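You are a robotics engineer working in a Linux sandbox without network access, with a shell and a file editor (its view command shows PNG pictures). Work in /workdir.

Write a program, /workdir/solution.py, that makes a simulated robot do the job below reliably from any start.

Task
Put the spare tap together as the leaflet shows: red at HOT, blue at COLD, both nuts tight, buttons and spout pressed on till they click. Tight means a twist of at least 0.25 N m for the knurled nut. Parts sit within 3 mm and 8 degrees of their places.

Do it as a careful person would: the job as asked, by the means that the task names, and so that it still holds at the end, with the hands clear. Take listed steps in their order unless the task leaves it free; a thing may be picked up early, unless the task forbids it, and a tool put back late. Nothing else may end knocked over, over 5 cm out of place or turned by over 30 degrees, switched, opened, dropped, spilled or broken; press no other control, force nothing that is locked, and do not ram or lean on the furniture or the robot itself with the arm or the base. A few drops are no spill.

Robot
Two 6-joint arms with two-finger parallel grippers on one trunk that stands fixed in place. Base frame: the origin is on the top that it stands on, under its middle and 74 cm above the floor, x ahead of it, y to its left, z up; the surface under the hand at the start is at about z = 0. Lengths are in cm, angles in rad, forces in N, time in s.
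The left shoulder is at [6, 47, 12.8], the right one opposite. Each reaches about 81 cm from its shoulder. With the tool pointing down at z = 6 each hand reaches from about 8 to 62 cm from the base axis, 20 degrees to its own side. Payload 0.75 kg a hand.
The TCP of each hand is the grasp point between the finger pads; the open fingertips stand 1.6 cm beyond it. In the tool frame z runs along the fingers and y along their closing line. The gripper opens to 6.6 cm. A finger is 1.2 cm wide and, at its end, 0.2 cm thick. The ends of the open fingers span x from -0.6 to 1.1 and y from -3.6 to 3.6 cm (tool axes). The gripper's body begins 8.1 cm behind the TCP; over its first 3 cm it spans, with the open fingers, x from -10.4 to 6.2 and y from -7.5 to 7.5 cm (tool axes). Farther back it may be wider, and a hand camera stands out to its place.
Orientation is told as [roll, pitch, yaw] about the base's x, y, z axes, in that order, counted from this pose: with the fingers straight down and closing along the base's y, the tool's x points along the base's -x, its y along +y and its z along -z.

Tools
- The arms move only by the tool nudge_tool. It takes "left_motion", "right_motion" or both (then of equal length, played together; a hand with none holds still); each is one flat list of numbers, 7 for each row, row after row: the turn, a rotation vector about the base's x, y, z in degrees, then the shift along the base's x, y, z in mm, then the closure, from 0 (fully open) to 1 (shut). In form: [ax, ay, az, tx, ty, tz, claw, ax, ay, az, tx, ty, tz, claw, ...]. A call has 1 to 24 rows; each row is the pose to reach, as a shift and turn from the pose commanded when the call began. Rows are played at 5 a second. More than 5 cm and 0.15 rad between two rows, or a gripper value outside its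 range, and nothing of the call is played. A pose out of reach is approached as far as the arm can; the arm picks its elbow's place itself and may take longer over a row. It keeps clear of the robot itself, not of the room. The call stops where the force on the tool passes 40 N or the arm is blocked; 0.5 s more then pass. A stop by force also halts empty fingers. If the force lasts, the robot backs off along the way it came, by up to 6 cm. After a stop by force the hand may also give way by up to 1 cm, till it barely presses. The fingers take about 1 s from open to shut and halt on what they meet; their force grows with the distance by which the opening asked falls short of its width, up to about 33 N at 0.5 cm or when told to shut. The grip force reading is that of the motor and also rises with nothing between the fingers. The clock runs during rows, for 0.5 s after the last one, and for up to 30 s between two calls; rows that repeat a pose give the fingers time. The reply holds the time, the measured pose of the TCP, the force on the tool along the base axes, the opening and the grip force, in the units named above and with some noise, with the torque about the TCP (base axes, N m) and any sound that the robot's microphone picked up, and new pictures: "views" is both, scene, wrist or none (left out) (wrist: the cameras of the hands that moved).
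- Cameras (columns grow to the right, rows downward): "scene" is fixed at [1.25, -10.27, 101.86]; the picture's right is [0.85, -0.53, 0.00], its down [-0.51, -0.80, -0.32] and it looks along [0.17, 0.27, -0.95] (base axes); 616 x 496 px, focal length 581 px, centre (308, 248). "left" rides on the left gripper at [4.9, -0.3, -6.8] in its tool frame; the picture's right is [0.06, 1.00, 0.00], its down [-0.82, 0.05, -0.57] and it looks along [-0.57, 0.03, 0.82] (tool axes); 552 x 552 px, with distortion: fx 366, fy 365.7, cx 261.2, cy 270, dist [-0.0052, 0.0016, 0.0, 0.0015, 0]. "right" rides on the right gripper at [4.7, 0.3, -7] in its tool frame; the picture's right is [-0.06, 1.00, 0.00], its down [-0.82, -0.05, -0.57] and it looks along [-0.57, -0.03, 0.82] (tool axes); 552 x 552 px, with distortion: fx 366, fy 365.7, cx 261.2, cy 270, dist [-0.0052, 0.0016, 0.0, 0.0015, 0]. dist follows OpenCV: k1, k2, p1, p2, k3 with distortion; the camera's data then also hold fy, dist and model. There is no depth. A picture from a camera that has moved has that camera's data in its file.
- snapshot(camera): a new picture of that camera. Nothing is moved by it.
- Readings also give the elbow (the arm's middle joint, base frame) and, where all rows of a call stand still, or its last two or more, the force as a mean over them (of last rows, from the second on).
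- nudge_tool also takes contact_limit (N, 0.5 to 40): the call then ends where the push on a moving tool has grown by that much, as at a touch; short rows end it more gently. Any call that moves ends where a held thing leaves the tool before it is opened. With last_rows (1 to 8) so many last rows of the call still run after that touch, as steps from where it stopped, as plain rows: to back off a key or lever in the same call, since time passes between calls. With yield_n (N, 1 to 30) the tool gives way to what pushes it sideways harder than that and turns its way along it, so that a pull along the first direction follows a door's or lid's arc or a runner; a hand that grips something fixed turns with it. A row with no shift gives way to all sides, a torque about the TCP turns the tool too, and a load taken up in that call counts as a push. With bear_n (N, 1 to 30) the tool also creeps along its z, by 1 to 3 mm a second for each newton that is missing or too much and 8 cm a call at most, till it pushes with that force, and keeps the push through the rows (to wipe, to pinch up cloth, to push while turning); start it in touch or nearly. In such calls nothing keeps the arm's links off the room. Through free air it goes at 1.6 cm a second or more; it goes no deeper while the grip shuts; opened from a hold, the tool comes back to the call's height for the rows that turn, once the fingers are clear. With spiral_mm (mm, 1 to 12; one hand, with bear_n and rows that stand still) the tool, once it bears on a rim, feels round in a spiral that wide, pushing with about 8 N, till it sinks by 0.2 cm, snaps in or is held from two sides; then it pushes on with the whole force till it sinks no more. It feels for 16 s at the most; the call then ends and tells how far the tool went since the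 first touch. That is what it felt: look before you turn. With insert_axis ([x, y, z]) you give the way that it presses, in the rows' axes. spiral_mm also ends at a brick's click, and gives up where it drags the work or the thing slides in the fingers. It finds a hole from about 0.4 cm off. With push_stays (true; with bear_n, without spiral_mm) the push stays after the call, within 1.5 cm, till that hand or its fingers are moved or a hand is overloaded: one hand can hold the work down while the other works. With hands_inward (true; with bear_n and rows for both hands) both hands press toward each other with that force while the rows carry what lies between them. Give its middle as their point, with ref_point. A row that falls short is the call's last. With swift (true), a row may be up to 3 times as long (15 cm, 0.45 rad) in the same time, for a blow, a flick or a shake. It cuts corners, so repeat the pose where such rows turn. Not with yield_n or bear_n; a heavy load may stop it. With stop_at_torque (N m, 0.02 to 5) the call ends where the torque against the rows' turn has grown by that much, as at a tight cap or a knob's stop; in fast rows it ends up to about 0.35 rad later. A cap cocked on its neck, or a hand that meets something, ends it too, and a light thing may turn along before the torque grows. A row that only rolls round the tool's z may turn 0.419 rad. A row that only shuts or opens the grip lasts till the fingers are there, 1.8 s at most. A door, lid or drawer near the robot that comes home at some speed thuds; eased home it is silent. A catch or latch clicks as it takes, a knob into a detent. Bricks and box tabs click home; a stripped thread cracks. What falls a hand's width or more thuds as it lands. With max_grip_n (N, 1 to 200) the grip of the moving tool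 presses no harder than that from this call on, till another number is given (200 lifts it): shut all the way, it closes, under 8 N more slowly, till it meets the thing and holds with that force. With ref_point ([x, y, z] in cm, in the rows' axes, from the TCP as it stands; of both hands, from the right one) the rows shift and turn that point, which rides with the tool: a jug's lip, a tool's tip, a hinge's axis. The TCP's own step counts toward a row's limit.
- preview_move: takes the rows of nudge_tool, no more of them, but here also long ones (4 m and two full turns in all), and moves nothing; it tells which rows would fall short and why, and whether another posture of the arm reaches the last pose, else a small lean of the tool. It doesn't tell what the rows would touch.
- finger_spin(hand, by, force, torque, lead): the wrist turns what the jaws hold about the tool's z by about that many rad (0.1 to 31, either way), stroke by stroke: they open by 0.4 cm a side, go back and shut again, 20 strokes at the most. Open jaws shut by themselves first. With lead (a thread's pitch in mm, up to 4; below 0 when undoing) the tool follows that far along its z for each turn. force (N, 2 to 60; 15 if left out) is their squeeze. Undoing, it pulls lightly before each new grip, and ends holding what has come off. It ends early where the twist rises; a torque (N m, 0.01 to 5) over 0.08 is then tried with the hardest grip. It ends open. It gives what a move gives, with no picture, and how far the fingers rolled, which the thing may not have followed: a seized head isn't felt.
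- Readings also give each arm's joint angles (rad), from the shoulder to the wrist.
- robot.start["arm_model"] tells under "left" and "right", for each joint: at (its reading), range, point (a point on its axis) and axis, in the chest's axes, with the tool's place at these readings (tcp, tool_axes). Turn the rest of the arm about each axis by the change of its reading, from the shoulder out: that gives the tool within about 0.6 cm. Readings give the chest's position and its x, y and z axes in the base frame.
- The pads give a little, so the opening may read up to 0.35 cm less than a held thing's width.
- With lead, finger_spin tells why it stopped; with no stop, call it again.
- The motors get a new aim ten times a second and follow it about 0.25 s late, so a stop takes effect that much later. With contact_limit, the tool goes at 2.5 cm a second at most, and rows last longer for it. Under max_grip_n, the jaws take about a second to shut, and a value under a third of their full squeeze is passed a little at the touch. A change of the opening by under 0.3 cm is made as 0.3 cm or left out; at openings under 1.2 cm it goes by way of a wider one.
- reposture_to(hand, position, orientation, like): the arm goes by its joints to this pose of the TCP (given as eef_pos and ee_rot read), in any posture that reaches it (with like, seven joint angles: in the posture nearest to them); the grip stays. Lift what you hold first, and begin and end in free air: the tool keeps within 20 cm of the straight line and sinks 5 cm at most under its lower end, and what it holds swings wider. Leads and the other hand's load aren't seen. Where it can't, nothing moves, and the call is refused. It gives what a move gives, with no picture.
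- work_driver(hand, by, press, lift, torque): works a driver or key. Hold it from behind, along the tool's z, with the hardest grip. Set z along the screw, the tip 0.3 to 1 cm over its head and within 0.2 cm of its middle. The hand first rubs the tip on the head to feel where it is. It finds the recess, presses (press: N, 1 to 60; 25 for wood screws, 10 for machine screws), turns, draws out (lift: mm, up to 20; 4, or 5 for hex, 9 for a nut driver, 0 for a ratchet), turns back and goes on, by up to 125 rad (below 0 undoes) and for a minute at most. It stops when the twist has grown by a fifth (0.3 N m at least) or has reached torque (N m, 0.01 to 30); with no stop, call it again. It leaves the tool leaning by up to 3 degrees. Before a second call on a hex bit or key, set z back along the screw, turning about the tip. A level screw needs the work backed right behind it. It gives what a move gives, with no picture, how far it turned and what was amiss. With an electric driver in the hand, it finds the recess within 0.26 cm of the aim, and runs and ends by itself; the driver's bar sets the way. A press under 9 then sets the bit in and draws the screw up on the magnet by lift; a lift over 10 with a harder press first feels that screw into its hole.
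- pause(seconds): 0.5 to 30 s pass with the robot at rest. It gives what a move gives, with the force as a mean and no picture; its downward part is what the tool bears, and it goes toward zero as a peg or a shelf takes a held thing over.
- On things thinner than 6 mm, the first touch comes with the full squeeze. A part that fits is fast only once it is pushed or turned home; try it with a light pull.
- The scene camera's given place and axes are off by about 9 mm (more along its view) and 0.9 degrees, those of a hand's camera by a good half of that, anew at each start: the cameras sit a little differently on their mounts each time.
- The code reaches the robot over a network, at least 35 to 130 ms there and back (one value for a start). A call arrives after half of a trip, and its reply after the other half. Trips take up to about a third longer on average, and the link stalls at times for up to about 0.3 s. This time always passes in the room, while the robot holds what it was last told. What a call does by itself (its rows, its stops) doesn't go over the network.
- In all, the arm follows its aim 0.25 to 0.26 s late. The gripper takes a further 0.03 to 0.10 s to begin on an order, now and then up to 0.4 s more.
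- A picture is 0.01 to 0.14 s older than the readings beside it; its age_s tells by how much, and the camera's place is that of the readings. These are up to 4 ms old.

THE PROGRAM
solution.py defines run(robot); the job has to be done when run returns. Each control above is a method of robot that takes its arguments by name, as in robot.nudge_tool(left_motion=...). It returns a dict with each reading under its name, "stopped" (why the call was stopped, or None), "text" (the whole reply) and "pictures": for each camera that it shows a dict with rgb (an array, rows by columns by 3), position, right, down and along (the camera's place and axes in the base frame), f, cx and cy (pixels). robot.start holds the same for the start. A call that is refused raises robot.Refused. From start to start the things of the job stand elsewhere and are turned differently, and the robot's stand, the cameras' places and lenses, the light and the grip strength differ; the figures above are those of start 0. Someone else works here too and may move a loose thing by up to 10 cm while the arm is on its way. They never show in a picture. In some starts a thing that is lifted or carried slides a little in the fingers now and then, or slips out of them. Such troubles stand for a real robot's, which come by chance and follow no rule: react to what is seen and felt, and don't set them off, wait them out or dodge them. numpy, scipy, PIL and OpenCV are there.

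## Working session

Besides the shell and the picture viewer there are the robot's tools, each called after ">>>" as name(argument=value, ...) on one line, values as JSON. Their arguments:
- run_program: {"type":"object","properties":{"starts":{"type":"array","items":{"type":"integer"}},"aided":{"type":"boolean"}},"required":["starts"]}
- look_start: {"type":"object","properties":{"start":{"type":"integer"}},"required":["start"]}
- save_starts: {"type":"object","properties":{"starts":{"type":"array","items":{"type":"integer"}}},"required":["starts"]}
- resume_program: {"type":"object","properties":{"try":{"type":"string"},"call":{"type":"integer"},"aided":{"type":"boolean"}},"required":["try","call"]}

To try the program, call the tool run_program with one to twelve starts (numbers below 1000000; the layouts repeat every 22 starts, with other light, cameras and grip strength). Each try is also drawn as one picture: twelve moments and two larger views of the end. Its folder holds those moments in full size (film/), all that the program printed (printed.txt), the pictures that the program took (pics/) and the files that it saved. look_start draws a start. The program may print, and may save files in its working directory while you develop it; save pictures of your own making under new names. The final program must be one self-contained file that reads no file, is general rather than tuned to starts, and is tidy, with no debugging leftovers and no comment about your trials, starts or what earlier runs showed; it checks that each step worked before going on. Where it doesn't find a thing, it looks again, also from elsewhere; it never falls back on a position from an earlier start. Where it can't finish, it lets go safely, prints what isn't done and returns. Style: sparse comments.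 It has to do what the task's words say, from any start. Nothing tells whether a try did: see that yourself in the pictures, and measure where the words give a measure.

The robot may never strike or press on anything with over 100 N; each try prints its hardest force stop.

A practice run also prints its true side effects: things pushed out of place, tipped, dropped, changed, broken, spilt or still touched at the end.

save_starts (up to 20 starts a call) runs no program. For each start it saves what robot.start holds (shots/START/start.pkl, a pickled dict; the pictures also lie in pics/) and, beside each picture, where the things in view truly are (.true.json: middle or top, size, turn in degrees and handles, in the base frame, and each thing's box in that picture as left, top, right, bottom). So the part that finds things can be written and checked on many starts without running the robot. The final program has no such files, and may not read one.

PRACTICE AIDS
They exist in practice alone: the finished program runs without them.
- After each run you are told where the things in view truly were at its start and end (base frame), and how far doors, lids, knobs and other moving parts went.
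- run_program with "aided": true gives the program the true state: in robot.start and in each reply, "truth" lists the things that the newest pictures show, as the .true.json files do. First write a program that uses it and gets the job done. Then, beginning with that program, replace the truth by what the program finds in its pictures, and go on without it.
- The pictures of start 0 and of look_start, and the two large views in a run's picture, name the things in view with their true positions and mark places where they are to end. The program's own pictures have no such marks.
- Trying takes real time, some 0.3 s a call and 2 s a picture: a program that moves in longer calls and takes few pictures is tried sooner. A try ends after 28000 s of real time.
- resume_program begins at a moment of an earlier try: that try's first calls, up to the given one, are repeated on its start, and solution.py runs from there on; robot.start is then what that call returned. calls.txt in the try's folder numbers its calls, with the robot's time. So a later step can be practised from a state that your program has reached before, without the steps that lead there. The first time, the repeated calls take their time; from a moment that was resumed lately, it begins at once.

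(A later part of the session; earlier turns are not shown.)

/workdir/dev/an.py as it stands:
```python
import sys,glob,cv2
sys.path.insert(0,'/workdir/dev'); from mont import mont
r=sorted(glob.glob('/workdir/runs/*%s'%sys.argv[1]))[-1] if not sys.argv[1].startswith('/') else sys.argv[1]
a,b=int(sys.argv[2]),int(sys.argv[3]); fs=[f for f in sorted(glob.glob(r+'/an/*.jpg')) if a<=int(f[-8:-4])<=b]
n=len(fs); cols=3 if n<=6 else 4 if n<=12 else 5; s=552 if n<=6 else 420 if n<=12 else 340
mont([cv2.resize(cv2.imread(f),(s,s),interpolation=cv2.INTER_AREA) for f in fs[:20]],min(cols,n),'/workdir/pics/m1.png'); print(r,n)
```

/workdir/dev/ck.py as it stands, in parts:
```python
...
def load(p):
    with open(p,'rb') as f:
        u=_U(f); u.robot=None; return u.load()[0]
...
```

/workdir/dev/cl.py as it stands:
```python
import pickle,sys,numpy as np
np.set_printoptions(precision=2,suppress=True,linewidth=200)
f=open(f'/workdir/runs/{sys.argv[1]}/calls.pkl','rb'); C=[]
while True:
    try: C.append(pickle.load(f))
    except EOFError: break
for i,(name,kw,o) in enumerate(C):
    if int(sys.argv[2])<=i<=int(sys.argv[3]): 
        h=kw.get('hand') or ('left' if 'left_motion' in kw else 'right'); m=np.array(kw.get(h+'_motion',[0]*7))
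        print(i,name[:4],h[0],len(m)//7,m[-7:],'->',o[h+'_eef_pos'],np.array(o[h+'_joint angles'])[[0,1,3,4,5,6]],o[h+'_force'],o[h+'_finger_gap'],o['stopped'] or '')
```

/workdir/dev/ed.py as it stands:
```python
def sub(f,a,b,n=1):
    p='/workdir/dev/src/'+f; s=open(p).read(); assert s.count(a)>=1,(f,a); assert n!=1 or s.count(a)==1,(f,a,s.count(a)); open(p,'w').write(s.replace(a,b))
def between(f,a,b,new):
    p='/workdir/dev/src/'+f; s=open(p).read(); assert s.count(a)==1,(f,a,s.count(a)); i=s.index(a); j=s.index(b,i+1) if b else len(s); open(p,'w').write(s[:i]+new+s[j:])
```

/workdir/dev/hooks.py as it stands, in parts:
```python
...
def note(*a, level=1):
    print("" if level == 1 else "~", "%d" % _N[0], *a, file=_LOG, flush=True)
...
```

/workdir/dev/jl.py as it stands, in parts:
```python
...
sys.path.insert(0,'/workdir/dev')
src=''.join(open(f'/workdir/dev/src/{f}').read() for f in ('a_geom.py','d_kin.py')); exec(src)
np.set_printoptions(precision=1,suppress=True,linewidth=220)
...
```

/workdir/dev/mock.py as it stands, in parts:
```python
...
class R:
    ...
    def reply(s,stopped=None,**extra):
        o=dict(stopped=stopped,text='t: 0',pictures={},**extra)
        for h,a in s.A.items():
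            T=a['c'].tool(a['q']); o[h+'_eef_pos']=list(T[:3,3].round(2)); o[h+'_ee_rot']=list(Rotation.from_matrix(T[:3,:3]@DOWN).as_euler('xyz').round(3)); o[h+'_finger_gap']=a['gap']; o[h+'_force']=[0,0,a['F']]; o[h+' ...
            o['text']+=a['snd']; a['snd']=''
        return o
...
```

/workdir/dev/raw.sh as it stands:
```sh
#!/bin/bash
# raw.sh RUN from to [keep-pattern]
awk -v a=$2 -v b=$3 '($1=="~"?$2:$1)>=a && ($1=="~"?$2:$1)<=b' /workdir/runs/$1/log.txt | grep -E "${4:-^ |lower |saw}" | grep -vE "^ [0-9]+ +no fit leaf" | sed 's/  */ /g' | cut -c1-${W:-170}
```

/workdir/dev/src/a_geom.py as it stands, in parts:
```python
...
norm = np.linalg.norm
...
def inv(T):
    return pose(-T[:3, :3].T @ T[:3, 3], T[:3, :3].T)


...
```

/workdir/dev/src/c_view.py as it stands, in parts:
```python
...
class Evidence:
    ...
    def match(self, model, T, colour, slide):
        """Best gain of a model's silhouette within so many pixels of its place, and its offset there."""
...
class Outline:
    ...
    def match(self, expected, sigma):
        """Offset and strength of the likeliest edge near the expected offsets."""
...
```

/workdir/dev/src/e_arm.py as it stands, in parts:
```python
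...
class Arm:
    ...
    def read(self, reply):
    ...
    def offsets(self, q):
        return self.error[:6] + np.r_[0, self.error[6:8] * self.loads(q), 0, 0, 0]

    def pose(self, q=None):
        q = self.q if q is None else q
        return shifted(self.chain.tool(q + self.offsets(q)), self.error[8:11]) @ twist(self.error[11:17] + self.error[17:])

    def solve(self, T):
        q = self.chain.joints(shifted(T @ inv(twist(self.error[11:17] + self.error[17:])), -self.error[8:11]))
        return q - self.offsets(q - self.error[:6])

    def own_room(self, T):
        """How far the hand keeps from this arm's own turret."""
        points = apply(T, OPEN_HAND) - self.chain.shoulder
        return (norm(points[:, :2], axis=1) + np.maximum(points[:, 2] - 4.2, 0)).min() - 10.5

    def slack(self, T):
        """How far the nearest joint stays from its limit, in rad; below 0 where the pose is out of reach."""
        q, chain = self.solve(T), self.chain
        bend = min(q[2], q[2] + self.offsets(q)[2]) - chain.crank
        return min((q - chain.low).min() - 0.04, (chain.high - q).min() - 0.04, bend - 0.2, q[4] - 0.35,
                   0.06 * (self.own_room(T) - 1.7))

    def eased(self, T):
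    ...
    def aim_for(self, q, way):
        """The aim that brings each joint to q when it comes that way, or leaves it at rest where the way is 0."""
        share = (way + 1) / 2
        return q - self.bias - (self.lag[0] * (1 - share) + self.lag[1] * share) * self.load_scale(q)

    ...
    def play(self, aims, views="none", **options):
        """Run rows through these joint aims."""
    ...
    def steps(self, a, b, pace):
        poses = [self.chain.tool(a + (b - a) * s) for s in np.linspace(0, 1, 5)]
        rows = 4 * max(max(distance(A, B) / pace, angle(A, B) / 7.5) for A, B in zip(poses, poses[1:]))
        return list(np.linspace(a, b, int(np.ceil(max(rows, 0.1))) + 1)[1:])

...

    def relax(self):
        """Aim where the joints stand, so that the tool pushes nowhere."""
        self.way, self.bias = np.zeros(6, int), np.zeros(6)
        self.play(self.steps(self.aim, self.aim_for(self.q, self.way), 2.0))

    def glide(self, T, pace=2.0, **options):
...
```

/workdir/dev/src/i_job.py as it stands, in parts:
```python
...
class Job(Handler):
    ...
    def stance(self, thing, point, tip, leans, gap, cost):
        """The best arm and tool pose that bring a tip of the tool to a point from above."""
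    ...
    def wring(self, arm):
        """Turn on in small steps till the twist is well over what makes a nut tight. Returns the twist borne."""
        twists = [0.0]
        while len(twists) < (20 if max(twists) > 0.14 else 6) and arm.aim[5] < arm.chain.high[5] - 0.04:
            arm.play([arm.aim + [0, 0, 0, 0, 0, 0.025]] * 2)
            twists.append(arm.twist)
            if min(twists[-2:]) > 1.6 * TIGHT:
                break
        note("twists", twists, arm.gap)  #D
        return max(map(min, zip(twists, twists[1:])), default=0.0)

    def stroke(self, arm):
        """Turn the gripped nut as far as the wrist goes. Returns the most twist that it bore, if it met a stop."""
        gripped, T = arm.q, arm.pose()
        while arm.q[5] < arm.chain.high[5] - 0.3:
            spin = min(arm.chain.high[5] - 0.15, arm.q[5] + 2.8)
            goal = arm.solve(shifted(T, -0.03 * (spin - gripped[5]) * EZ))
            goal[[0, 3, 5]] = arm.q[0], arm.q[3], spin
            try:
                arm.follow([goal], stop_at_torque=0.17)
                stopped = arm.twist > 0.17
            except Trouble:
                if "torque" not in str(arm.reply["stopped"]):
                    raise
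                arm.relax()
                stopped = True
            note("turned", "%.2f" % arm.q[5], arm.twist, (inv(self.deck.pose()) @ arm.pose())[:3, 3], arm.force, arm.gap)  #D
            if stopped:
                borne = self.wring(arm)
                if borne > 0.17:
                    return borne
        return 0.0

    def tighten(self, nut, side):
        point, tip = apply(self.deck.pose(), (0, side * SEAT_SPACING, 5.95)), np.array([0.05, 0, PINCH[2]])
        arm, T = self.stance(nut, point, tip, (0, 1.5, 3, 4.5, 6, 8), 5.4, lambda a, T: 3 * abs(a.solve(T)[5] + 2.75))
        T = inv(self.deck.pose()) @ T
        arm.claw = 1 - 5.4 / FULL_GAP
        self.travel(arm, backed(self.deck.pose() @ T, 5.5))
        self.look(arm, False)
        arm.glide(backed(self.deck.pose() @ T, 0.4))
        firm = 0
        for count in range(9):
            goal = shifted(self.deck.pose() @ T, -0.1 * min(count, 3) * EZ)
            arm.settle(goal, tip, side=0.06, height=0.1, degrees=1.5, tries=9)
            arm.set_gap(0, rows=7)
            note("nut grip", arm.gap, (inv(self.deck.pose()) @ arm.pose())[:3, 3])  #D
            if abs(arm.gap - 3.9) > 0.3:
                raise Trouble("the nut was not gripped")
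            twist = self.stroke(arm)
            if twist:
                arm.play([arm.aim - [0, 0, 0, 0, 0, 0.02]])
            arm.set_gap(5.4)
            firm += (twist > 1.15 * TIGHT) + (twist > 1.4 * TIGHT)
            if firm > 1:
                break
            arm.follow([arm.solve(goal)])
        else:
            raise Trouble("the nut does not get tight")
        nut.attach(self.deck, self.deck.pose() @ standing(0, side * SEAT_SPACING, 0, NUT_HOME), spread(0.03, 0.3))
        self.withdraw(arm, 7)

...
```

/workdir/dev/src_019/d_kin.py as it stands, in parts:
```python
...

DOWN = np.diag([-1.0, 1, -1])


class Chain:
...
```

```bash
cd /workdir && dev/raw.sh 020_start66 178 303 | grep -v "^~" | cut -c1-200; python dev/cl.py 020_start66 229 272 | cut -c1-190
```

```text
 181 nut grip 3.92 [ 0.01 10.02 7.19]
 182 turned 0.11 0.04 [ 0.04 10.02 7.09] [-4. 3.7 5.5] 3.92
 183 TEXT nudge_tool ['stopped in row 13 (left hand): the torque grew by the amount asked; the commanded pose is now the measured one']
 184 turned 1.56 -0.06 [ 0.02 10.02 7.08] [-0.8 1.1 -8.4] 3.92
 189 twists [0.0, 0.06, 0.04, 0.05, 0.03, 0.09] 3.92
 190 turned 2.91 0.07 [ 0.02 10.06 7.09] [-1.3 -0.3 -9.7] 3.95
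 203 nut grip 3.88 [-0.01 10.14 7.06]
 204 TEXT nudge_tool ['stopped in row 8 (left hand): the torque grew by the amount asked; the commanded pose is now the measured one']
 205 turned -1.92 -0.05 [ 0.06 10.13 7.05] [-1. 0.4 -7.8] 3.88
 210 twists [0.0, 0.01, 0.08, 0.07, 0.07, 0.06] 3.88
 211 turned 0.98 0.12 [0.03 9.92 7.12] [ -1.4 0.2 -19. ] 3.88
 212 TEXT nudge_tool ['stopped in row 3 (left hand): the torque grew by the amount asked; the commanded pose is now the measured one']
 213 turned 1.00 -0.02 [0.03 9.9 7.12] [-4.1 3.9 -8.6] 3.92
 218 twists [0.0, 0.08, 0.1, 0.08, 0.07, 0.07] 3.92
 219 turned 2.90 0.08 [-0.03 10.05 7.13] [ 4.9 -5.4 -5.8] 3.88
 228 nut grip 3.88 [-0.03 10.08 6.95]
 229 turned 0.10 0.04 [ 0.03 10.04 6.91] [-0.3 0.8 0. ] 3.88
 230 turned 2.90 0.06 [-0.02 10.07 6.83] [-8.8 10.6 5.6] 3.88
 235 nut grip 3.92 [ 0.02 10.08 6.92]
 236 TEXT nudge_tool ['stopped in row 16 (left hand): the torque grew by the amount asked; the commanded pose is now the measured one']
 237 turned -1.10 -0.06 [ 0.12 10.04 6.89] [ -2.6 3.1 -10.5] 3.92
 242 twists [0.0, 0.06, 0.08, 0.04, 0.07, 0.07] 3.92
 243 TEXT nudge_tool ['stopped in row 21 (left hand): the held thing left the tool; the commanded pose is now the measured one']
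 243 TROUBLE the arm was stopped
 259 nut grip 3.95 [-0. 10.06 7.24]
 260 TEXT nudge_tool ['stopped in row 16 (left hand): the force on the tool passed its limit at 45 N (the readings are from after the stop); the commanded pose is now the
 260 TROUBLE the arm was stopped
 270 nut grip 3.95 [ 0.02 10.05 7.26]
 271 TEXT nudge_tool ['stopped in row 15 (left hand): the force on the tool passed its limit at 46 N (the readings are from after the stop); the commanded pose is now the
 271 TROUBLE the arm was stopped
 280 nut grip 3.95 [ 0. 10.08 7.1 ]
 281 TEXT nudge_tool ['stopped in row 2 (left hand): the torque grew by the amount asked; the commanded pose is now the measured one']
 282 turned -2.65 -0.34 [0.02 9.94 7.12] [ -0.3 0.1 -12.1] 3.95
 294 twists [0.0, -0.06, 0.23, 0.35, 0.34, 0.23, 0.22, 0.29, 0.28, 0.33, 0.4, 0.44, 0.5] 3.88
 298 CHECKPOINT 3
 298 plan nut [26.07 -9.03 0.79] 88 144 cost 0.4 ('right', 0, array([35.05, -4.82, 5.48]), True)
229 nudg l 24 [   1.67  -14.9  -159.88    0.5    -0.5     0.05    1.  ] -> [34.76, 14.86, 6.9] [ 0.81  0.32  1.69  0.06  1.09 -0.1 ] [-0.3, 0.8, 0.0] 3.88 
230 nudg l 24 [   1.29  -14.11 -159.61    2.26   -2.41   -8.14    1.  ] -> [34.8, 14.83, 6.82] [ 0.81  0.32  1.68  0.07  1.1  -2.91] [-8.8, 10.6, 5.6] 3.88 
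231 nudg l 4 [0.   0.   0.   0.   0.   0.   0.18] -> [34.92, 14.68, 6.7] [ 0.81  0.33  1.68  0.07  1.09 -2.91] [-3.5, 4.5, 0.3] 5.39 
232 nudg l 24 [  0.74  13.16 171.1   -0.8    1.24   0.97   0.18] -> [34.9, 14.66, 6.74] [0.81 0.33 1.67 0.06 1.11 0.08] [-3.4, 2.8, -0.2] 5.39 
233 nudg l 21 [  2.14   9.7  148.73   0.24   0.15   0.94   0.18] -> [35.01, 14.71, 6.87] [0.81 0.34 1.65 0.06 1.13 2.69] [-3.0, 3.0, -0.5] 5.39 
234 nudg l 2 [ 0.13  0.74  0.15 -2.53  0.45  0.02  0.18] -> [34.78, 14.76, 6.89] [0.81 0.34 1.65 0.06 1.14 2.69] [-2.3, 2.0, -1.1] 5.39 
235 nudg l 7 [0. 0. 0. 0. 0. 0. 1.] -> [34.8, 14.8, 6.89] [0.81 0.34 1.65 0.06 1.15 2.69] [-2.8, 3.8, -0.7] 3.92 
236 nudg l 24 [  -3.85  -10.16 -160.03    0.96   -0.97    0.04    1.  ] -> [34.82, 14.78, 6.85] [0.82 0.34 1.65 0.06 1.15 1.09] [0.3, 1.2, 4.0] 3.92 stopped in row 16 (left hand): the torque
237 nudg l 1 [-1.15 -1.07 -0.02  2.33 -2.55 10.89  1.  ] -> [34.82, 14.78, 6.86] [0.82 0.34 1.65 0.06 1.15 1.1 ] [-2.6, 3.1, -10.5] 3.92 
238 nudg l 2 [-0.02 -0.09 -1.43  0.    0.    0.    1.  ] -> [34.82, 14.78, 6.87] [0.82 0.34 1.65 0.06 1.15 1.09] [-2.1, 1.4, -13.2] 3.92 
239 nudg l 2 [-0.02 -0.09 -1.43  0.    0.    0.    1.  ] -> [34.82, 14.78, 6.87] [0.82 0.34 1.65 0.06 1.15 1.07] [-2.0, 2.0, -12.8] 3.92 
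240 nudg l 2 [-0.02 -0.09 -1.43  0.    0.    0.    1.  ] -> [34.82, 14.78, 6.87] [0.82 0.34 1.65 0.06 1.15 1.04] [-1.4, 2.0, -12.8] 3.92 
241 nudg l 2 [-0.02 -0.09 -1.43  0.    0.    0.    1.  ] -> [34.82, 14.77, 6.87] [0.82 0.34 1.65 0.06 1.15 1.01] [-2.5, 2.0, -13.9] 3.92 
242 nudg l 2 [-0.02 -0.09 -1.43  0.    0.    0.    1.  ] -> [34.82, 14.77, 6.87] [0.82 0.34 1.65 0.06 1.15 0.99] [-1.8, 2.6, -13.2] 3.92 
243 nudg l 24 [  -2.62   -9.18 -159.1    -1.54    1.68   -3.      1.  ] -> [36.22, 16.64, 7.36] [ 0.77  0.34  1.63  0.03  1.2  -1.48] [1.0, -1.8, 0.7] 0.0 stopped in row 21 (left hand): the 
244 nudg l 13 [-2.17 -2.05 -0.75  2.48 -6.37 97.38  1.  ] -> [36.57, 15.96, 15.96] [ 0.78  0.27  1.44  0.03  1.43 -1.48] [1.3, -0.2, -2.3] 0.0 
245 repo l 1 [0 0 0 0 0 0 0] -> [36.61, 15.93, 16.08] [ 0.78  0.27  1.43  0.03  1.43 -1.48] [0.6, -0.7, -2.1] 0.0 
246 nudg l 24 [ -1.62  12.3  169.94 -15.83  -9.07 -29.42   0.18] -> [35.19, 14.96, 13.65] [0.81 0.27 1.52 0.06 1.33 1.51] [3.9, -3.9, 0.3] 5.42 
247 nudg l 10 [-0.32  5.68 66.52 -5.47 -3.18 -9.85  0.18] -> [34.67, 14.75, 12.67] [0.82 0.27 1.55 0.06 1.3  2.69] [4.5, -3.7, -0.2] 5.42 
248 nudg l 1 [0.   0.   0.   0.   0.   0.   0.18] -> [34.65, 14.75, 12.68] [0.82 0.27 1.56 0.06 1.3  2.69] [4.0, -2.8, -0.3] 5.42 
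249 nudg l 5 [  1.63   1.29   0.64   0.98  -0.06 -67.1    0.18] -> [34.62, 14.65, 7.26] [0.82 0.33 1.66 0.06 1.14 2.69] [0.9, -0.7, 1.7] 5.42 
250 nudg l 2 [ 0.49 -0.54  0.08  2.28  1.28 -1.75  0.18] -> [34.65, 14.75, 7.02] [0.82 0.33 1.66 0.06 1.14 2.69] [-1.8, 1.1, 1.2] 5.42 
251 nudg l 2 [-0.03 -0.24  0.02  0.84 -0.12 -0.    0.18] -> [34.8, 14.89, 6.97] [0.82 0.34 1.66 0.05 1.14 2.71] [-2.0, 3.5, 0.7] 5.42 
252 nudg l 2 [-0.54  0.17 -0.36  1.15 -3.79  6.43  0.18] -> [34.89, 14.62, 7.43] [0.82 0.34 1.64 0.05 1.15 2.7 ] [-3.6, 4.7, -1.3] 5.42 
253 nudg l 2 [ 0.72  0.68 -0.07 -1.56  1.61 -3.61  0.18] -> [34.75, 14.68, 7.21] [0.82 0.34 1.64 0.06 1.16 2.69] [-2.7, 3.4, -0.6] 5.42 
254 nudg l 2 [ 0.13 -0.11  0.25  0.44  0.43 -0.03  0.18] -> [34.78, 14.69, 7.21] [0.82 0.34 1.64 0.06 1.16 2.69] [-1.6, 2.2, 0.1] 5.42 
255 nudg l 2 [ 0.08  0.01  0.03 -0.04  0.29 -0.01  0.18] -> [34.79, 14.69, 7.21] [0.82 0.34 1.64 0.06 1.16 2.69] [-2.1, 2.8, 0.7] 5.42 
256 nudg l 2 [ 0.08  0.02  0.03 -0.08  0.28 -0.01  0.18] -> [34.8, 14.69, 7.21] [0.82 0.34 1.64 0.06 1.16 2.69] [-2.2, 2.0, 0.6] 5.42 
257 nudg l 2 [ 0.09  0.03  0.03 -0.11  0.3  -0.01  0.18] -> [34.8, 14.69, 7.21] [0.82 0.34 1.64 0.06 1.16 2.69] [-1.2, 1.8, 0.9] 5.42 
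258 nudg l 2 [ 0.08  0.03  0.03 -0.09  0.28 -0.01  0.18] -> [34.82, 14.8, 7.19] [0.82 0.34 1.64 0.05 1.16 2.71] [-3.3, 4.1, -0.3] 5.42 
259 nudg l 7 [0. 0. 0. 0. 0. 0. 1.] -> [34.78, 14.77, 7.19] [0.82 0.34 1.64 0.05 1.16 2.71] [-4.7, 3.7, 1.4] 3.95 
260 nudg l 24 [  -3.63   -7.01 -160.29    1.33   -1.37    0.03    1.  ] -> [32.57, 14.2, 7.27] [0.85 0.34 1.64 0.09 1.2  1.08] [1.2, 0.9, 8.3] 1.01 stopped in row 16 (left hand): the force o
261 nudg l 4 [0.  0.  0.  0.  0.  0.  0.7] -> [32.56, 14.16, 7.29] [0.85 0.34 1.64 0.09 1.2  1.1 ] [-0.2, 0.2, 0.1] 2.03 
262 nudg l 14 [-2.3  -1.96  0.3   6.91 -2.8  97.23  0.7 ] -> [33.42, 13.62, 15.85] [0.85 0.27 1.45 0.08 1.44 1.11] [-1.0, -0.5, -3.3] 2.03 
263 repo l 1 [0 0 0 0 0 0 0] -> [33.49, 13.58, 16.03] [0.85 0.27 1.45 0.08 1.44 1.11] [0.6, -0.6, -2.4] 2.03 
264 nudg l 15 [  3.8    6.53  92.73  13.71  13.4  -53.69   0.18] -> [34.77, 14.85, 12.45] [0.81 0.27 1.56 0.06 1.29 2.69] [-0.3, -1.2, 2.7] 5.42 
265 nudg l 1 [0.   0.   0.   0.   0.   0.   0.18] -> [34.76, 14.86, 12.42] [0.81 0.27 1.56 0.06 1.29 2.69] [1.1, -1.2, 2.2] 5.42 
266 nudg l 5 [ -0.21   0.06   0.63  -0.11  -0.77 -50.14   0.18] -> [34.79, 14.81, 7.56] [0.81 0.33 1.65 0.06 1.15 2.69] [0.8, -1.4, 1.8] 5.42 
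267 nudg l 2 [-0.53 -0.14 -0.27 -0.64 -0.69 -3.48  0.18] -> [34.79, 14.71, 7.19] [0.81 0.33 1.66 0.07 1.13 2.69] [1.6, -1.3, 2.4] 5.42 
268 nudg l 2 [ 0.71  0.29 -0.24 -1.05  2.51 -0.14  0.18] -> [34.68, 14.81, 7.03] [0.81 0.33 1.67 0.07 1.13 2.68] [1.2, -1.5, 1.6] 5.42 
269 nudg l 2 [-0.57 -0.71  0.24  4.08 -3.65  5.34  0.18] -> [34.81, 14.78, 7.22] [0.81 0.33 1.66 0.07 1.13 2.69] [-2.5, 3.1, -0.1] 5.42 
270 nudg l 7 [0. 0. 0. 0. 0. 0. 1.] -> [34.81, 14.78, 7.23] [0.81 0.33 1.66 0.07 1.13 2.69] [-5.2, 3.0, -1.1] 3.95 
271 nudg l 24 [  -1.76  -11.43 -160.06    1.01   -1.01    0.06    1.  ] -> [32.56, 14.25, 7.28] [0.85 0.33 1.66 0.1  1.18 1.06] [0.4, 0.0, 7.5] 0.94 stopped in row 15 (left hand): the force 
272 nudg l 4 [0.   0.   0.   0.   0.   0.   0.71] -> [32.53, 14.17, 7.31] [0.85 0.33 1.66 0.1  1.18 1.07] [0.1, -0.3, 0.6] 1.89 
```

```bash
cd /workdir && cat > dev/t21.py <<'EOF'
import pickle,sys,numpy as np,glob,os
np.set_printoptions(precision=2,suppress=True,linewidth=200)
def calls(r):
    f=open(f'/workdir/runs/{r}/calls.pkl','rb'); out=[]
    while True:
        try: out.append(pickle.load(f))
        except EOFError: return out
for r in sys.argv[1:]:
    C=calls(r)
    for i,(n,kw,o) in enumerate(C):
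        if 'stop_at_torque' in kw:
            h='left' if 'left_motion' in kw else 'right'; m=np.array(kw[h+'_motion']).reshape(-1,7)
            p=C[i-1][2]
            print(r[-2:],i,h[0],len(m),'r1',m[0,:3],'r2',m[min(1,len(m)-1),:3],'M0',p[h+'_moment'],'M',o[h+'_moment'],'gap',o[h+'_finger_gap'],'dq %.2f'%(o[h+'_joint angles'][6]-p[h+'_joint angles'][6]),(o['stopped'] or '')[11:60])
EOF
python dev/t21.py 020_start66 020_start75 | cut -c1-220
```

```text
66 182 l 23 r1 [-0.16 -0.48 -7.27] r2 [ -0.33  -0.96 -14.54] M0 [0.21, 0.21, 0.01] M [0.32, -0.32, 0.04] gap 3.92 dq -2.81 
66 183 l 24 r1 [-0.36 -0.34 -0.  ] r2 [-0.44 -0.87 -7.26] M0 [0.32, -0.32, 0.04] M [0.11, 0.12, -0.05] gap 3.92 dq -1.45 row 13 (left hand): the torque grew by the amount
66 190 l 12 r1 [0.18 0.21 0.72] r2 [ 0.08 -0.32 -6.33] M0 [0.2, 0.01, 0.09] M [0.14, -0.31, 0.07] gap 3.95 dq -1.24 
66 204 l 24 r1 [-0.39 -0.4  -0.1 ] r2 [-0.53 -0.9  -7.37] M0 [0.05, 0.09, 0.0] M [0.2, 0.3, -0.12] gap 3.88 dq -0.77 row 8 (left hand): the torque grew by the amount 
66 211 l 24 r1 [0.   0.04 0.49] r2 [-0.06 -0.52 -6.78] M0 [0.08, -0.1, 0.06] M [-0.26, -0.41, 0.12] gap 3.88 dq -2.79 
66 212 l 17 r1 [ 0.51  0.55 -0.11] r2 [ 0.35 -0.05 -7.41] M0 [-0.26, -0.41, 0.12] M [0.0, -0.34, -0.02] gap 3.92 dq -0.03 row 3 (left hand): the torque grew by the amount 
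66 219 l 16 r1 [-0.52 -0.48  0.79] r2 [-0.89 -0.98 -6.5 ] M0 [-0.05, -0.18, 0.07] M [0.65, -0.08, 0.08] gap 3.88 dq -1.79 
66 229 l 24 r1 [ 0.   -0.01 -0.13] r2 [ 0.06 -0.68 -7.39] M0 [0.0, -0.03, -0.01] M [-0.19, 0.12, 0.04] gap 3.88 dq -2.79 
66 230 l 24 r1 [0.42 0.39 0.  ] r2 [ 0.48 -0.26 -7.26] M0 [-0.19, 0.12, 0.04] M [-0.09, 0.01, 0.06] gap 3.88 dq -2.81 
66 236 l 24 r1 [-0.15 -0.15  0.04] r2 [-0.34 -0.61 -7.24] M0 [-0.04, -0.44, 0.05] M [-0.41, -0.13, -0.02] gap 3.92 dq -1.60 row 16 (left hand): the torque grew by the amount
66 243 l 24 r1 [0.21 0.23 0.86] r2 [ 0.09 -0.2  -6.41] M0 [-0.21, -0.19, 0.07] M [0.12, 0.11, -0.02] gap 0.0 dq -2.47 row 21 (left hand): the held thing left the tool;
66 260 l 24 r1 [-0.25 -0.24 -0.03] r2 [-0.43 -0.56 -7.31] M0 [-0.07, -0.21, -0.03] M [0.17, 0.12, -0.17] gap 1.01 dq -1.62 row 16 (left hand): the force on the tool passed 
66 271 l 24 r1 [-0.16 -0.17 -0.03] r2 [-0.25 -0.68 -7.3 ] M0 [-0.06, -0.41, 0.03] M [0.24, 0.11, -0.23] gap 0.94 dq -1.63 row 15 (left hand): the force on the tool passed 
66 281 l 23 r1 [-0.14 -0.5  -7.28] r2 [ -0.28  -1.   -14.55] M0 [0.16, 0.19, 0.02] M [0.06, 0.08, -0.48] gap 3.95 dq -0.05 row 2 (left hand): the torque grew by the amount 
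66 354 r 24 r1 [ 0.11 -0.08 -0.01] r2 [-0.27  0.16 -7.28] M0 [0.18, -0.14, 0.04] M [0.26, 0.09, 0.08] gap 3.95 dq 2.80 
66 355 r 24 r1 [-0.62  0.46 -0.  ] r2 [-1.01  0.69 -7.27] M0 [0.26, 0.09, 0.08] M [-0.08, 0.19, 0.09] gap 3.95 dq 2.80 
66 364 r 24 r1 [-0.01  0.02 -0.29] r2 [-0.12  0.39 -7.57] M0 [-0.11, 0.19, -0.06] M [0.02, -0.14, 0.05] gap 3.92 dq 2.80 
66 365 r 24 r1 [-1.2   0.87  0.01] r2 [-1.38  1.24 -7.27] M0 [0.02, -0.14, 0.05] M [-0.19, 0.03, 0.07] gap 3.92 dq 2.80 
66 375 r 24 r1 [ 0.32 -0.26 -0.31] r2 [-0.18 -0.18 -7.59] M0 [0.15, 0.1, -0.03] M [0.03, 0.42, 0.06] gap 3.88 dq 2.80 
66 376 r 23 r1 [-0.47  0.12 -7.28] r2 [ -0.95   0.25 -14.55] M0 [0.03, 0.42, 0.06] M [-0.07, 0.32, 0.05] gap 3.88 dq 2.80 
66 383 r 23 r1 [-0.06  0.34 -7.28] r2 [ -0.12   0.69 -14.57] M0 [-0.26, 0.05, -0.04] M [0.05, 0.38, -0.2] gap 3.88 dq 2.25 row 20 (right hand): the torque grew by the amoun
75 177 l 24 r1 [-0.22 -0.27 -0.  ] r2 [-0.17 -0.29 -7.29] M0 [-0.23, 0.06, 0.01] M [0.04, -0.18, 0.03] gap 3.92 dq -2.80 
75 178 l 23 r1 [ 0.1  -0.03 -7.29] r2 [  0.2   -0.07 -14.57] M0 [0.04, -0.18, 0.03] M [0.08, 0.18, 0.05] gap 3.9 dq -2.80 
75 191 l 23 r1 [ 0.35 -0.41 -7.27] r2 [  0.71  -0.82 -14.55] M0 [-0.18, -0.11, 0.03] M [-0.24, -0.04, 0.07] gap 3.88 dq -2.79 
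75 192 l 24 r1 [0.78 1.   0.  ] r2 [ 1.15  0.64 -7.24] M0 [-0.24, -0.04, 0.07] M [0.11, 0.16, 0.06] gap 3.88 dq -2.80 
75 206 l 24 r1 [-0.28 -0.35 -0.1 ] r2 [-0.27 -0.36 -7.4 ] M0 [-0.06, -0.05, 0.0] M [-0.36, 0.08, 0.07] gap 3.92 dq -2.79 
75 207 l 24 r1 [0.32 0.4  0.  ] r2 [ 0.35  0.39 -7.27] M0 [-0.36, 0.08, 0.07] M [-0.2, -0.14, 0.06] gap 3.92 dq -2.80 
75 221 l 24 r1 [ 0.01 -0.01 -0.28] r2 [ 0.37 -0.42 -7.55] M0 [0.18, 0.13, 0.0] M [0.49, 0.06, -0.12] gap 3.96 dq -2.23 row 20 (left hand): the torque grew by the amount
75 303 l 24 r1 [ 0.38  0.28 -0.  ] r2 [ 0.32  0.13 -7.29] M0 [0.15, 0.12, 0.02] M [-0.08, -0.02, 0.01] gap 3.88 dq -2.79 
75 304 l 24 r1 [ 1.05  0.77 -0.  ] r2 [ 1.14  0.63 -7.28] M0 [-0.08, -0.02, 0.01] M [0.05, 0.02, 0.03] gap 3.88 dq -2.79 
75 310 l 24 r1 [ 0.01 -0.02 -0.33] r2 [ 0.19 -0.35 -7.62] M0 [-0.14, -0.2, -0.03] M [-0.14, -0.07, 0.04] gap 3.88 dq -2.80 
75 311 l 23 r1 [ 0.14 -0.3  -7.28] r2 [  0.28  -0.6  -14.56] M0 [-0.14, -0.07, 0.04] M [0.27, 0.12, 0.05] gap 3.88 dq -2.80 
75 319 l 24 r1 [0.36 0.27 0.01] r2 [ 0.36  0.12 -7.3 ] M0 [0.15, 0.14, -0.05] M [0.08, 0.15, -0.05] gap 3.94 dq -0.86 row 10 (left hand): the torque grew by the amount
75 326 l 24 r1 [-0.91 -0.64  0.56] r2 [-0.85 -0.89 -6.73] M0 [0.34, 0.29, 0.06] M [0.11, 0.06, -0.17] gap 0.72 dq -0.83 row 8 (left hand): the held thing left the tool; 
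75 337 l 24 r1 [ 0.01 -0.01 -0.21] r2 [ 0.22 -0.26 -7.49] M0 [0.04, 0.27, -0.04] M [-0.35, -0.06, 0.07] gap 3.88 dq -2.80 
75 338 l 23 r1 [ 0.19 -0.22 -7.29] r2 [  0.37  -0.44 -14.57] M0 [-0.35, -0.06, 0.07] M [-0.15, 0.03, 0.08] gap 3.88 dq -2.80 
75 352 l 24 r1 [ 0.58  0.42 -0.  ] r2 [ 0.59  0.48 -7.3 ] M0 [0.15, 0.27, -0.03] M [0.18, 0.26, -0.07] gap 3.92 dq -0.45 row 6 (left hand): the torque grew by the amount 
75 359 l 24 r1 [-0.67 -0.48  0.42] r2 [-0.56 -0.54 -6.87] M0 [-0.13, -0.67, 0.06] M [0.11, 0.06, -0.04] gap 1.12 dq -1.03 row 10 (left hand): the held thing left the tool;
75 376 l 23 r1 [ 0.13 -0.01 -7.29] r2 [  0.26  -0.02 -14.58] M0 [0.23, 0.01, -0.04] M [0.06, 0.15, 0.04] gap 3.92 dq -2.79 
75 377 l 24 r1 [ 0.06  0.04 -0.01] r2 [ 0.19  0.08 -7.29] M0 [0.06, 0.15, 0.04] M [0.2, 0.21, -0.06] gap 3.92 dq -1.16 row 12 (left hand): the torque grew by the amount
75 384 l 15 r1 [-0.74 -0.52  0.52] r2 [-0.58 -0.62 -6.66] M0 [-0.25, -0.18, 0.08] M [0.02, -0.06, 0.04] gap 1.14 dq -1.06 row 10 (left hand): the held thing left the tool;
75 396 l 24 r1 [ 0.01 -0.01 -0.32] r2 [ 0.22 -0.31 -7.61] M0 [0.06, 0.08, 0.0] M [0.15, 0.05, -0.44] gap 3.92 dq -0.04 row 3 (left hand): the torque grew by the amount 
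75 416 l 24 r1 [-1.   -0.72  0.  ] r2 [-1.02 -0.72 -7.29] M0 [0.16, 0.15, -0.01] M [0.18, -0.02, 0.03] gap 0.0 dq -1.62 row 14 (left hand): the held thing left the tool;
75 432 l 24 r1 [-1.35 -0.99  0.01] r2 [-1.42 -0.97 -7.28] M0 [-0.08, -0.25, 0.05] M [0.16, 0.1, -0.03] gap 0.0 dq -1.11 row 10 (left hand): the held thing left the tool;
75 448 l 24 r1 [-0.47 -0.34  0.02] r2 [-0.48 -0.45 -7.27] M0 [-0.17, -0.23, -0.06] M [0.18, 0.06, -0.17] gap 1.16 dq -1.19 row 11 (left hand): the held thing left the tool;
75 465 l 24 r1 [ 0.81  0.58 -0.  ] r2 [ 0.88  0.51 -7.29] M0 [-0.21, -0.15, 0.07] M [0.17, 0.03, -0.03] gap 0.0 dq -1.47 row 13 (left hand): the held thing left the tool;
```

```bash
cd /workdir && cp -r dev/src dev/src_020 && cat > /tmp/e.py <<'EOF'
exec(open('/workdir/dev/ed.py').read())
between('i_job.py','    def stroke(self, arm):','    def tighten(self','''    def stroke(self, arm):
        """Turn the gripped nut as far as the wrist goes. Returns the most twist that it bore, if it met a stop."""
        arm.relax(sinking=True)
        while arm.q[5] < arm.chain.high[5] - 0.3:
            stopped = arm.spin(min(arm.chain.high[5] - 0.15 - arm.q[5], 2.8), 0.17)
            note("turned", "%.2f" % arm.q[5], arm.twist, (inv(self.deck.pose()) @ arm.pose())[:3, 3], arm.force, arm.gap)  #D
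            borne = self.wring(arm) if stopped else 0.0
            if borne > 0.17:
                return borne
        return 0.0

''')
sub('i_job.py','''        arm, T = self.stance(nut, point, tip, (0, 1.5, 3, 4.5, 6, 8), 5.4, lambda a, T: 3 * abs(a.solve(T)[5] + 2.75))''',
'''        arm, T = self.stance(nut, point, tip, (0, 1.5, 3, 4.5, 6, 8), 5.4,
                             lambda a, T: 3 * abs(a.solve(T)[5] + 2.75) + 30 * max(0.5 - a.bend(T), 0))''')
sub('e_arm.py','''    def relax(self):
        """Aim where the joints stand, so that the tool pushes nowhere."""
        self.way, self.bias = np.zeros(6, int), np.zeros(6)
        self.play(self.steps(self.aim, self.aim_for(self.q, self.way), 2.0))
''','''    def relax(self, sinking=False):
        """Aim where the joints stand, so that the tool pushes nowhere and, if asked, follows a downward pull freely."""
        self.way, self.bias = np.array([0, sinking, 0, 0, 0, 0], int), np.zeros(6)
        self.play(self.steps(self.aim, self.aim_for(self.q, self.way), 2.0))

    def spin(self, by, torque):
        """Turn the last joint alone, as the stop on torque takes its axis from the first row. True if it meets that torque."""
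        aim, self.way[5] = self.aim + by * SPIN, 1
        try:
            self.play(self.steps(self.aim, aim, 2.0) + [aim], stop_at_torque=torque)
        except Trouble:
            if "torque" not in str(self.reply["stopped"]):
                raise
            return True
        return self.twist > torque
''')
sub('e_arm.py','''    def slack(self, T):
        """How far the nearest joint stays from its limit, in rad; below 0 where the pose is out of reach."""
        q, chain = self.solve(T), self.chain
        bend = min(q[2], q[2] + self.offsets(q)[2]) - chain.crank
        return min((q - chain.low).min() - 0.04, (chain.high - q).min() - 0.04, bend - 0.2, q[4] - 0.35,
                   0.06 * (self.own_room(T) - 1.7))
''','''    def bend(self, q):
        return min(q[2], q[2] + self.offsets(q)[2]) - self.chain.crank

    def slack(self, T):
        """How far the nearest joint stays from its limit, in rad; below 0 where the pose is out of reach."""
        q, chain = self.solve(T), self.chain
        return min((q - chain.low).min() - 0.04, (chain.high - q).min() - 0.04, self.bend(q) - 0.2, q[4] - 0.35,
                   0.06 * (self.own_room(T) - 1.7))
''')
sub('i_job.py','30 * max(0.5 - a.bend(T), 0))','30 * max(0.5 - a.bend(a.solve(T)), 0))')
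sub('i_job.py','arm.play([arm.aim + [0, 0, 0, 0, 0, 0.025]] * 2)','arm.play([arm.aim + 0.025 * SPIN] * 2)')
sub('i_job.py','arm.play([arm.aim - [0, 0, 0, 0, 0, 0.02]])','arm.play([arm.aim - 0.02 * SPIN])')
sub('d_kin.py','DOWN = np.diag([-1.0, 1, -1])\n','DOWN = np.diag([-1.0, 1, -1])\nSPIN = np.eye(6)[5]\n')
EOF
python /tmp/e.py && cat > dev/t22.py <<'EOF'
import pickle,sys,numpy as np,glob,os,re
def calls(r):
    f=open(f'{r}/calls.pkl','rb'); out=[]
    while True:
        try: out.append(pickle.load(f))
        except EOFError: return out
rows=[]
for run in sorted(glob.glob('/workdir/runs/0*_start*')):
    if os.path.basename(run)[:3] not in sys.argv[1:]: continue
    C=calls(run)
    for l in open(run+'/log.txt'):
        m=re.match(r' (\d+) (entry|pick) (\D+?) (left |right )?\[([^\]]*)\]',l)
        if m:
            i=int(m[1]); kw=C[i][1]; h=kw.get('hand') or ('left' if 'left_motion' in kw else 'right')
            v=np.array(m[5].split(),float); rows.append((m[2]=='entry',C[i][2][h+'_joint angles'][3],np.hypot(*v[:2]),abs(v[2]),np.linalg.norm(v[3:])))
R=np.array(rows)
for e in (1,0):
    print('entry' if e else 'pick')
    for a,b in ((0,.45),(.45,.55),(.55,.65),(.65,.8),(.8,1),(1,1.4),(1.4,4)):
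        s=R[(R[:,0]==e)&(R[:,1]>=a)&(R[:,1]<b)]
        if len(s): print(a,b,len(s),'side',np.round(np.percentile(s[:,2],[50,90,100]),2),'z',np.round(np.percentile(s[:,3],[50,90,100]),2),'ang',np.round(np.percentile(s[:,4],[50,90,100]),2))
EOF
python dev/t22.py 018 019 020
```

```text
Traceback (most recent call last):
  File "/workdir/dev/t22.py", line 10, in <module>
    C=calls(run)
  File "/workdir/dev/t22.py", line 3, in calls
    f=open(f'{r}/calls.pkl','rb'); out=[]
FileNotFoundError: [Errno 2] No such file or directory: '/workdir/runs/018_start49/calls.pkl'
```

```bash
cd /workdir && dev/raw.sh 020_start76 690 860 | grep -v "^~" | cut -c1-210 | head -70; dev/raw.sh 020_start76 286 350 | grep -v "^~" | cut -c1-170 | tail -12
```

```text
 690 placed blue button True [ 0.26 0.32 -0.38 -0.1 0.03 -0.01]
 690 CHECKPOINT 10
 690 plan flange [ 38.9 -24.79 0.67] 24 56 cost 1.7 ('right', 0, array([30.12, -4.98, 3.97]), True)
 696 pick flange right [-0.22 -0.03 0.22 0.1 -0.14 -0.04] [0.1 1.4 2.7]
 697 gap 5.36 33.0
 702 held True [ 0.56 -0.01 -0.95 0.05 0.6 0.21] 5.36 q 0.94
 705 held True [ 0.63 -0.01 -1.12 0.21 0.49 0.26] 5.36 q 0.92
 714 entry flange [ 0.17 -0.21 38.94 -0.02 0.25 0.09]
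 725 lowered flange [ 0.46 -0.72 1.12 -0.09 0.03 0.06] [-0.7 -2. 12.9]
 726 refind best 195 q 0.93 plain 196 q 0.93
 726 held True [ 0.75 0.04 -1.18 0.45 1.2 0.3 ] 5.36 q 0.93
 731 placed flange True [ 0.21 -1.03 0.28 1.95 0.55 -0.33]
 731 CHECKPOINT 11
 731 plan spout [ 28.38 -42.18 2.09] 4 32 cost 3.3 ('right', -52, array([30.12, -4.97, 5.27]), True)
 742 pick spout right [-0.38 -0.38 0.33 0.02 0.85 0.07] [-0.9 -0.3 1. ]
 743 gap 4.37 32.6
 746 held True [ 0.21 0.05 -0.01 0.46 0.23 0.32] 4.37 q 0.80
 748 TEXT nudge_tool ['stopped in row 7 (right hand): the held thing left the tool; the commanded pose is now the measured one']
 748 TROUBLE the arm was stopped
 748 remove spout [25.12 -8.9 16.01]
 752 no fit handle vis 0.83 bare 0.00 q 0.35 n 16 d 23
 780 no fit red button vis 0.81 bare 0.00 q 0.85 n 6 d 56
 780 no fit handle vis 0.57 bare 0.00 q 0.79 n 6 d 57
 793 no fit handle vis 0.67 bare 0.00 q 0.01 n 3 d 34
 795 no fit handle vis 0.60 bare 0.00 q 0.16 n 4 d 25
 795 no fit cover vis 0.56 bare 0.00 q 0.39 n 15 d 27
 811 no fit handle vis 0.70 bare 0.00 q 0.09 n 2 d 40
 811 no fit flange vis 0.61 bare 0.00 q 0.15 n 3 d 50
 815 no fit handle vis 0.83 bare 0.00 q 0.34 n 10 d 32
 815 no fit flange vis 1.00 bare 0.00 q 0.35 n 10 d 40
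 817 no fit red button vis 0.81 bare 0.00 q 0.78 n 6 d 55
 817 no fit handle vis 0.57 bare 0.00 q 0.81 n 6 d 56
 825 TROUBLE the spout was not found
 832 no fit handle vis 0.83 bare 0.00 q 0.32 n 11 d 24
 836 no fit handle vis 0.63 bare 0.00 q 0.19 n 8 d 21
 836 no fit flange vis 0.83 bare 0.00 q 0.44 n 18 d 28
 840 no fit handle vis 1.00 bare 0.00 q 0.28 n 7 d 43
 851 no fit handle vis 0.57 bare 0.00 q 0.27 n 6 d 29
 853 no fit flange vis 0.61 bare 0.00 q 0.05 n 1 d 53
 316 nut grip 3.93 [ -0.04 -10.04 7.16]
 317 turned 0.14 0.08 [ -0.01 -10.01 7.14] [3.6 5.2 0.8] 3.93
 318 turned 2.90 0.09 [ -0.05 -10.02 7.05] [-3.4 -2. 1.9] 3.93
 326 nut grip 3.89 [ 0. -9.97 7. ]
 327 turned 0.14 0.07 [-0.01 -9.97 6.95] [-4. -5.2 4.8] 3.89
 328 turned 2.90 0.03 [ -0.01 -10. 6.85] [2.2 1.4 7.5] 3.89
 336 nut grip 3.89 [ -0.1 -10.05 6.94]
 337 TEXT nudge_tool ['stopped in row 12 (right hand): the torque grew by the amount asked; the commanded pose is now the measured one']
 338 turned -1.57 -0.03 [-0.12 -9.95 6.95] [ 0.6 0.1 -9. ] 3.89
 343 twists [0.0, 0.05, 0.08, 0.07, 0.06, 0.04] 3.89
 344 TEXT nudge_tool ['stopped in row 24 (right hand): the held thing left the tool; the commanded pose is now the measured one']
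 344 TROUBLE the arm was stopped
```

```bash
cd /workdir && python dev/t22.py 019 020; ls runs/020_start76; python dev/cl.py 020_start76 742 750 | cut -c1-200; python dev/an.py 020_start76 745 800; ls runs/020_start76/an | tail -n +1 | awk -F. '$1>745' | tr '\n' ' ' | cut -c1-600
```

```text
entry
0.45 0.55 1 side [0.24 0.24 0.24] z [34.64 34.64 34.64] ang [0.69 0.69 0.69]
0.55 0.65 16 side [0.29 0.98 1.2 ] z [37.53 70.16 73.73] ang [0.58 1.23 1.75]
0.65 0.8 32 side [0.24 0.66 1.86] z [36.68 70.26 71.87] ang [0.57 0.98 1.32]
0.8 1 35 side [0.4  1.33 3.  ] z [33.17 69.58 71.44] ang [0.6  1.29 1.67]
1 1.4 106 side [0.3  0.94 1.7 ] z [32.28 70.1  71.87] ang [0.47 0.83 1.55]
1.4 4 117 side [0.31 1.21 3.02] z [27.02 70.07 72.25] ang [0.48 0.87 1.15]
pick
0 0.45 1 side [5.55 5.55 5.55] z [10.58 10.58 10.58] ang [0.36 0.36 0.36]
0.45 0.55 5 side [0.6  0.87 1.03] z [0.29 0.52 0.62] ang [0.34 0.5  0.6 ]
0.55 0.65 8 side [0.65 1.63 1.9 ] z [0.3  2.22 2.94] ang [0.33 0.7  1.11]
0.65 0.8 11 side [0.51 1.06 1.31] z [0.62 1.87 1.88] ang [0.32 0.45 0.46]
0.8 1 23 side [0.41 1.17 1.63] z [0.61 1.4  4.43] ang [0.35 0.66 1.03]
1 1.4 37 side [0.48 1.61 2.49] z [0.48 1.18 2.38] ang [0.42 0.85 1.92]
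1.4 4 236 side [0.39 1.03 2.78] z [0.46 1.08 3.36] ang [0.41 0.92 1.48]
an
calls.pkl
calls.txt
ck
film
film.png
log.txt
pics
printed.txt
solution.py
states.pkl
742 nudg r 2 [ 0.49 -0.07 -0.14 -0.2   0.3   1.06  0.23] -> [25.54, -48.29, 3.47] [-0.59  0.04  2.45  0.55  1.21  0.56] [-0.9, -0.3, 1.0] 5.06 
743 nudg r 7 [0. 0. 0. 0. 0. 0. 1.] -> [25.55, -48.27, 3.47] [-0.59  0.04  2.45  0.55  1.21  0.56] [-0.5, -0.6, 3.9] 4.37 
744 nudg r 6 [-0.73 -1.05  0.31  2.17 -2.04 29.22  1.  ] -> [25.34, -48.22, 5.77] [-0.59 -0.04  2.43  0.53  1.3   0.62] [0.2, 1.0, -8.4] 4.37 
745 nudg r 3 [ 0.08  0.17  0.16 -1.69  0.78 19.44  1.  ] -> [25.21, -48.18, 7.69] [-0.59 -0.1   2.41  0.52  1.36  0.66] [0.3, 0.5, -8.2] 4.37 
746 nudg r 1 [0. 0. 0. 0. 0. 0. 1.] -> [25.25, -48.23, 7.72] [-0.59 -0.1   2.41  0.52  1.37  0.66] [-0.2, 0.5, -7.6] 4.37 
747 nudg r 24 [   6.73 -120.65  108.94  151.45  290.06  226.6     1.  ] -> [41.13, -19.52, 28.89] [ 0.31  0.03  1.6   0.93  1.28 -1.15] [-0.8, -0.6, -6.9] 4.37 
748 nudg r 7 [   0.5    -5.76    5.38 -104.74   93.06  -76.28    1.  ] -> [30.63, -9.92, 22.21] [ 0.69 -0.07  1.96  1.03  0.83 -1.33] [0.5, 1.0, 0.8] 0.0 stopped in row 7 (right hand): the held thing 
749 nudg r 4 [0. 0. 0. 0. 0. 0. 0.] -> [30.62, -9.92, 22.22] [ 0.69 -0.07  1.96  1.04  0.84 -1.33] [0.4, 0.9, 0.3] 6.6 
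750 repo r 1 [0 0 0 0 0 0 0] -> [30.6, -9.93, 22.23] [ 0.69 -0.07  1.96  1.04  0.84 -1.33] [1.2, 1.1, -2.5] 6.6 
/workdir/runs/020_start76 20
0746.jpg 0752.jpg 0754.jpg 0758.jpg 0760.jpg 0763.jpg 0766.jpg 0770.jpg 0773.jpg 0775.jpg 0777.jpg 0780.jpg 0782.jpg 0784.jpg 0787.jpg 0790.jpg 0793.jpg 0795.jpg 0797.jpg 0800.jpg 0804.jpg 0806.jpg 0808.jpg 0811.jpg 0813.jpg 0815.jpg 0817.jpg 0820.jpg 0823.jpg 0825.jpg 0827.jpg 0829.jpg 0832.jpg 0834.jpg 0836.jpg 0838.jpg 0840.jpg 0843.jpg 0845.jpg 0848.jpg 0851.jpg 0853.jpg 0855.jpg 0859.jpg 0861.jpg 0864.jpg 0867.jpg 0869.jpg 0871.jpg 0874.jpg 0877.jpg 0880.jpg 0883.jpg 0885.jpg 0889.jpg 0891.jpg 0893.jpg 0896.jpg 0898.jpg 0900.jpg 0902.jpg 0904.jpg 0906.jpg 0908.jpg 0911.jpg 0913.jpg 0915.j
```

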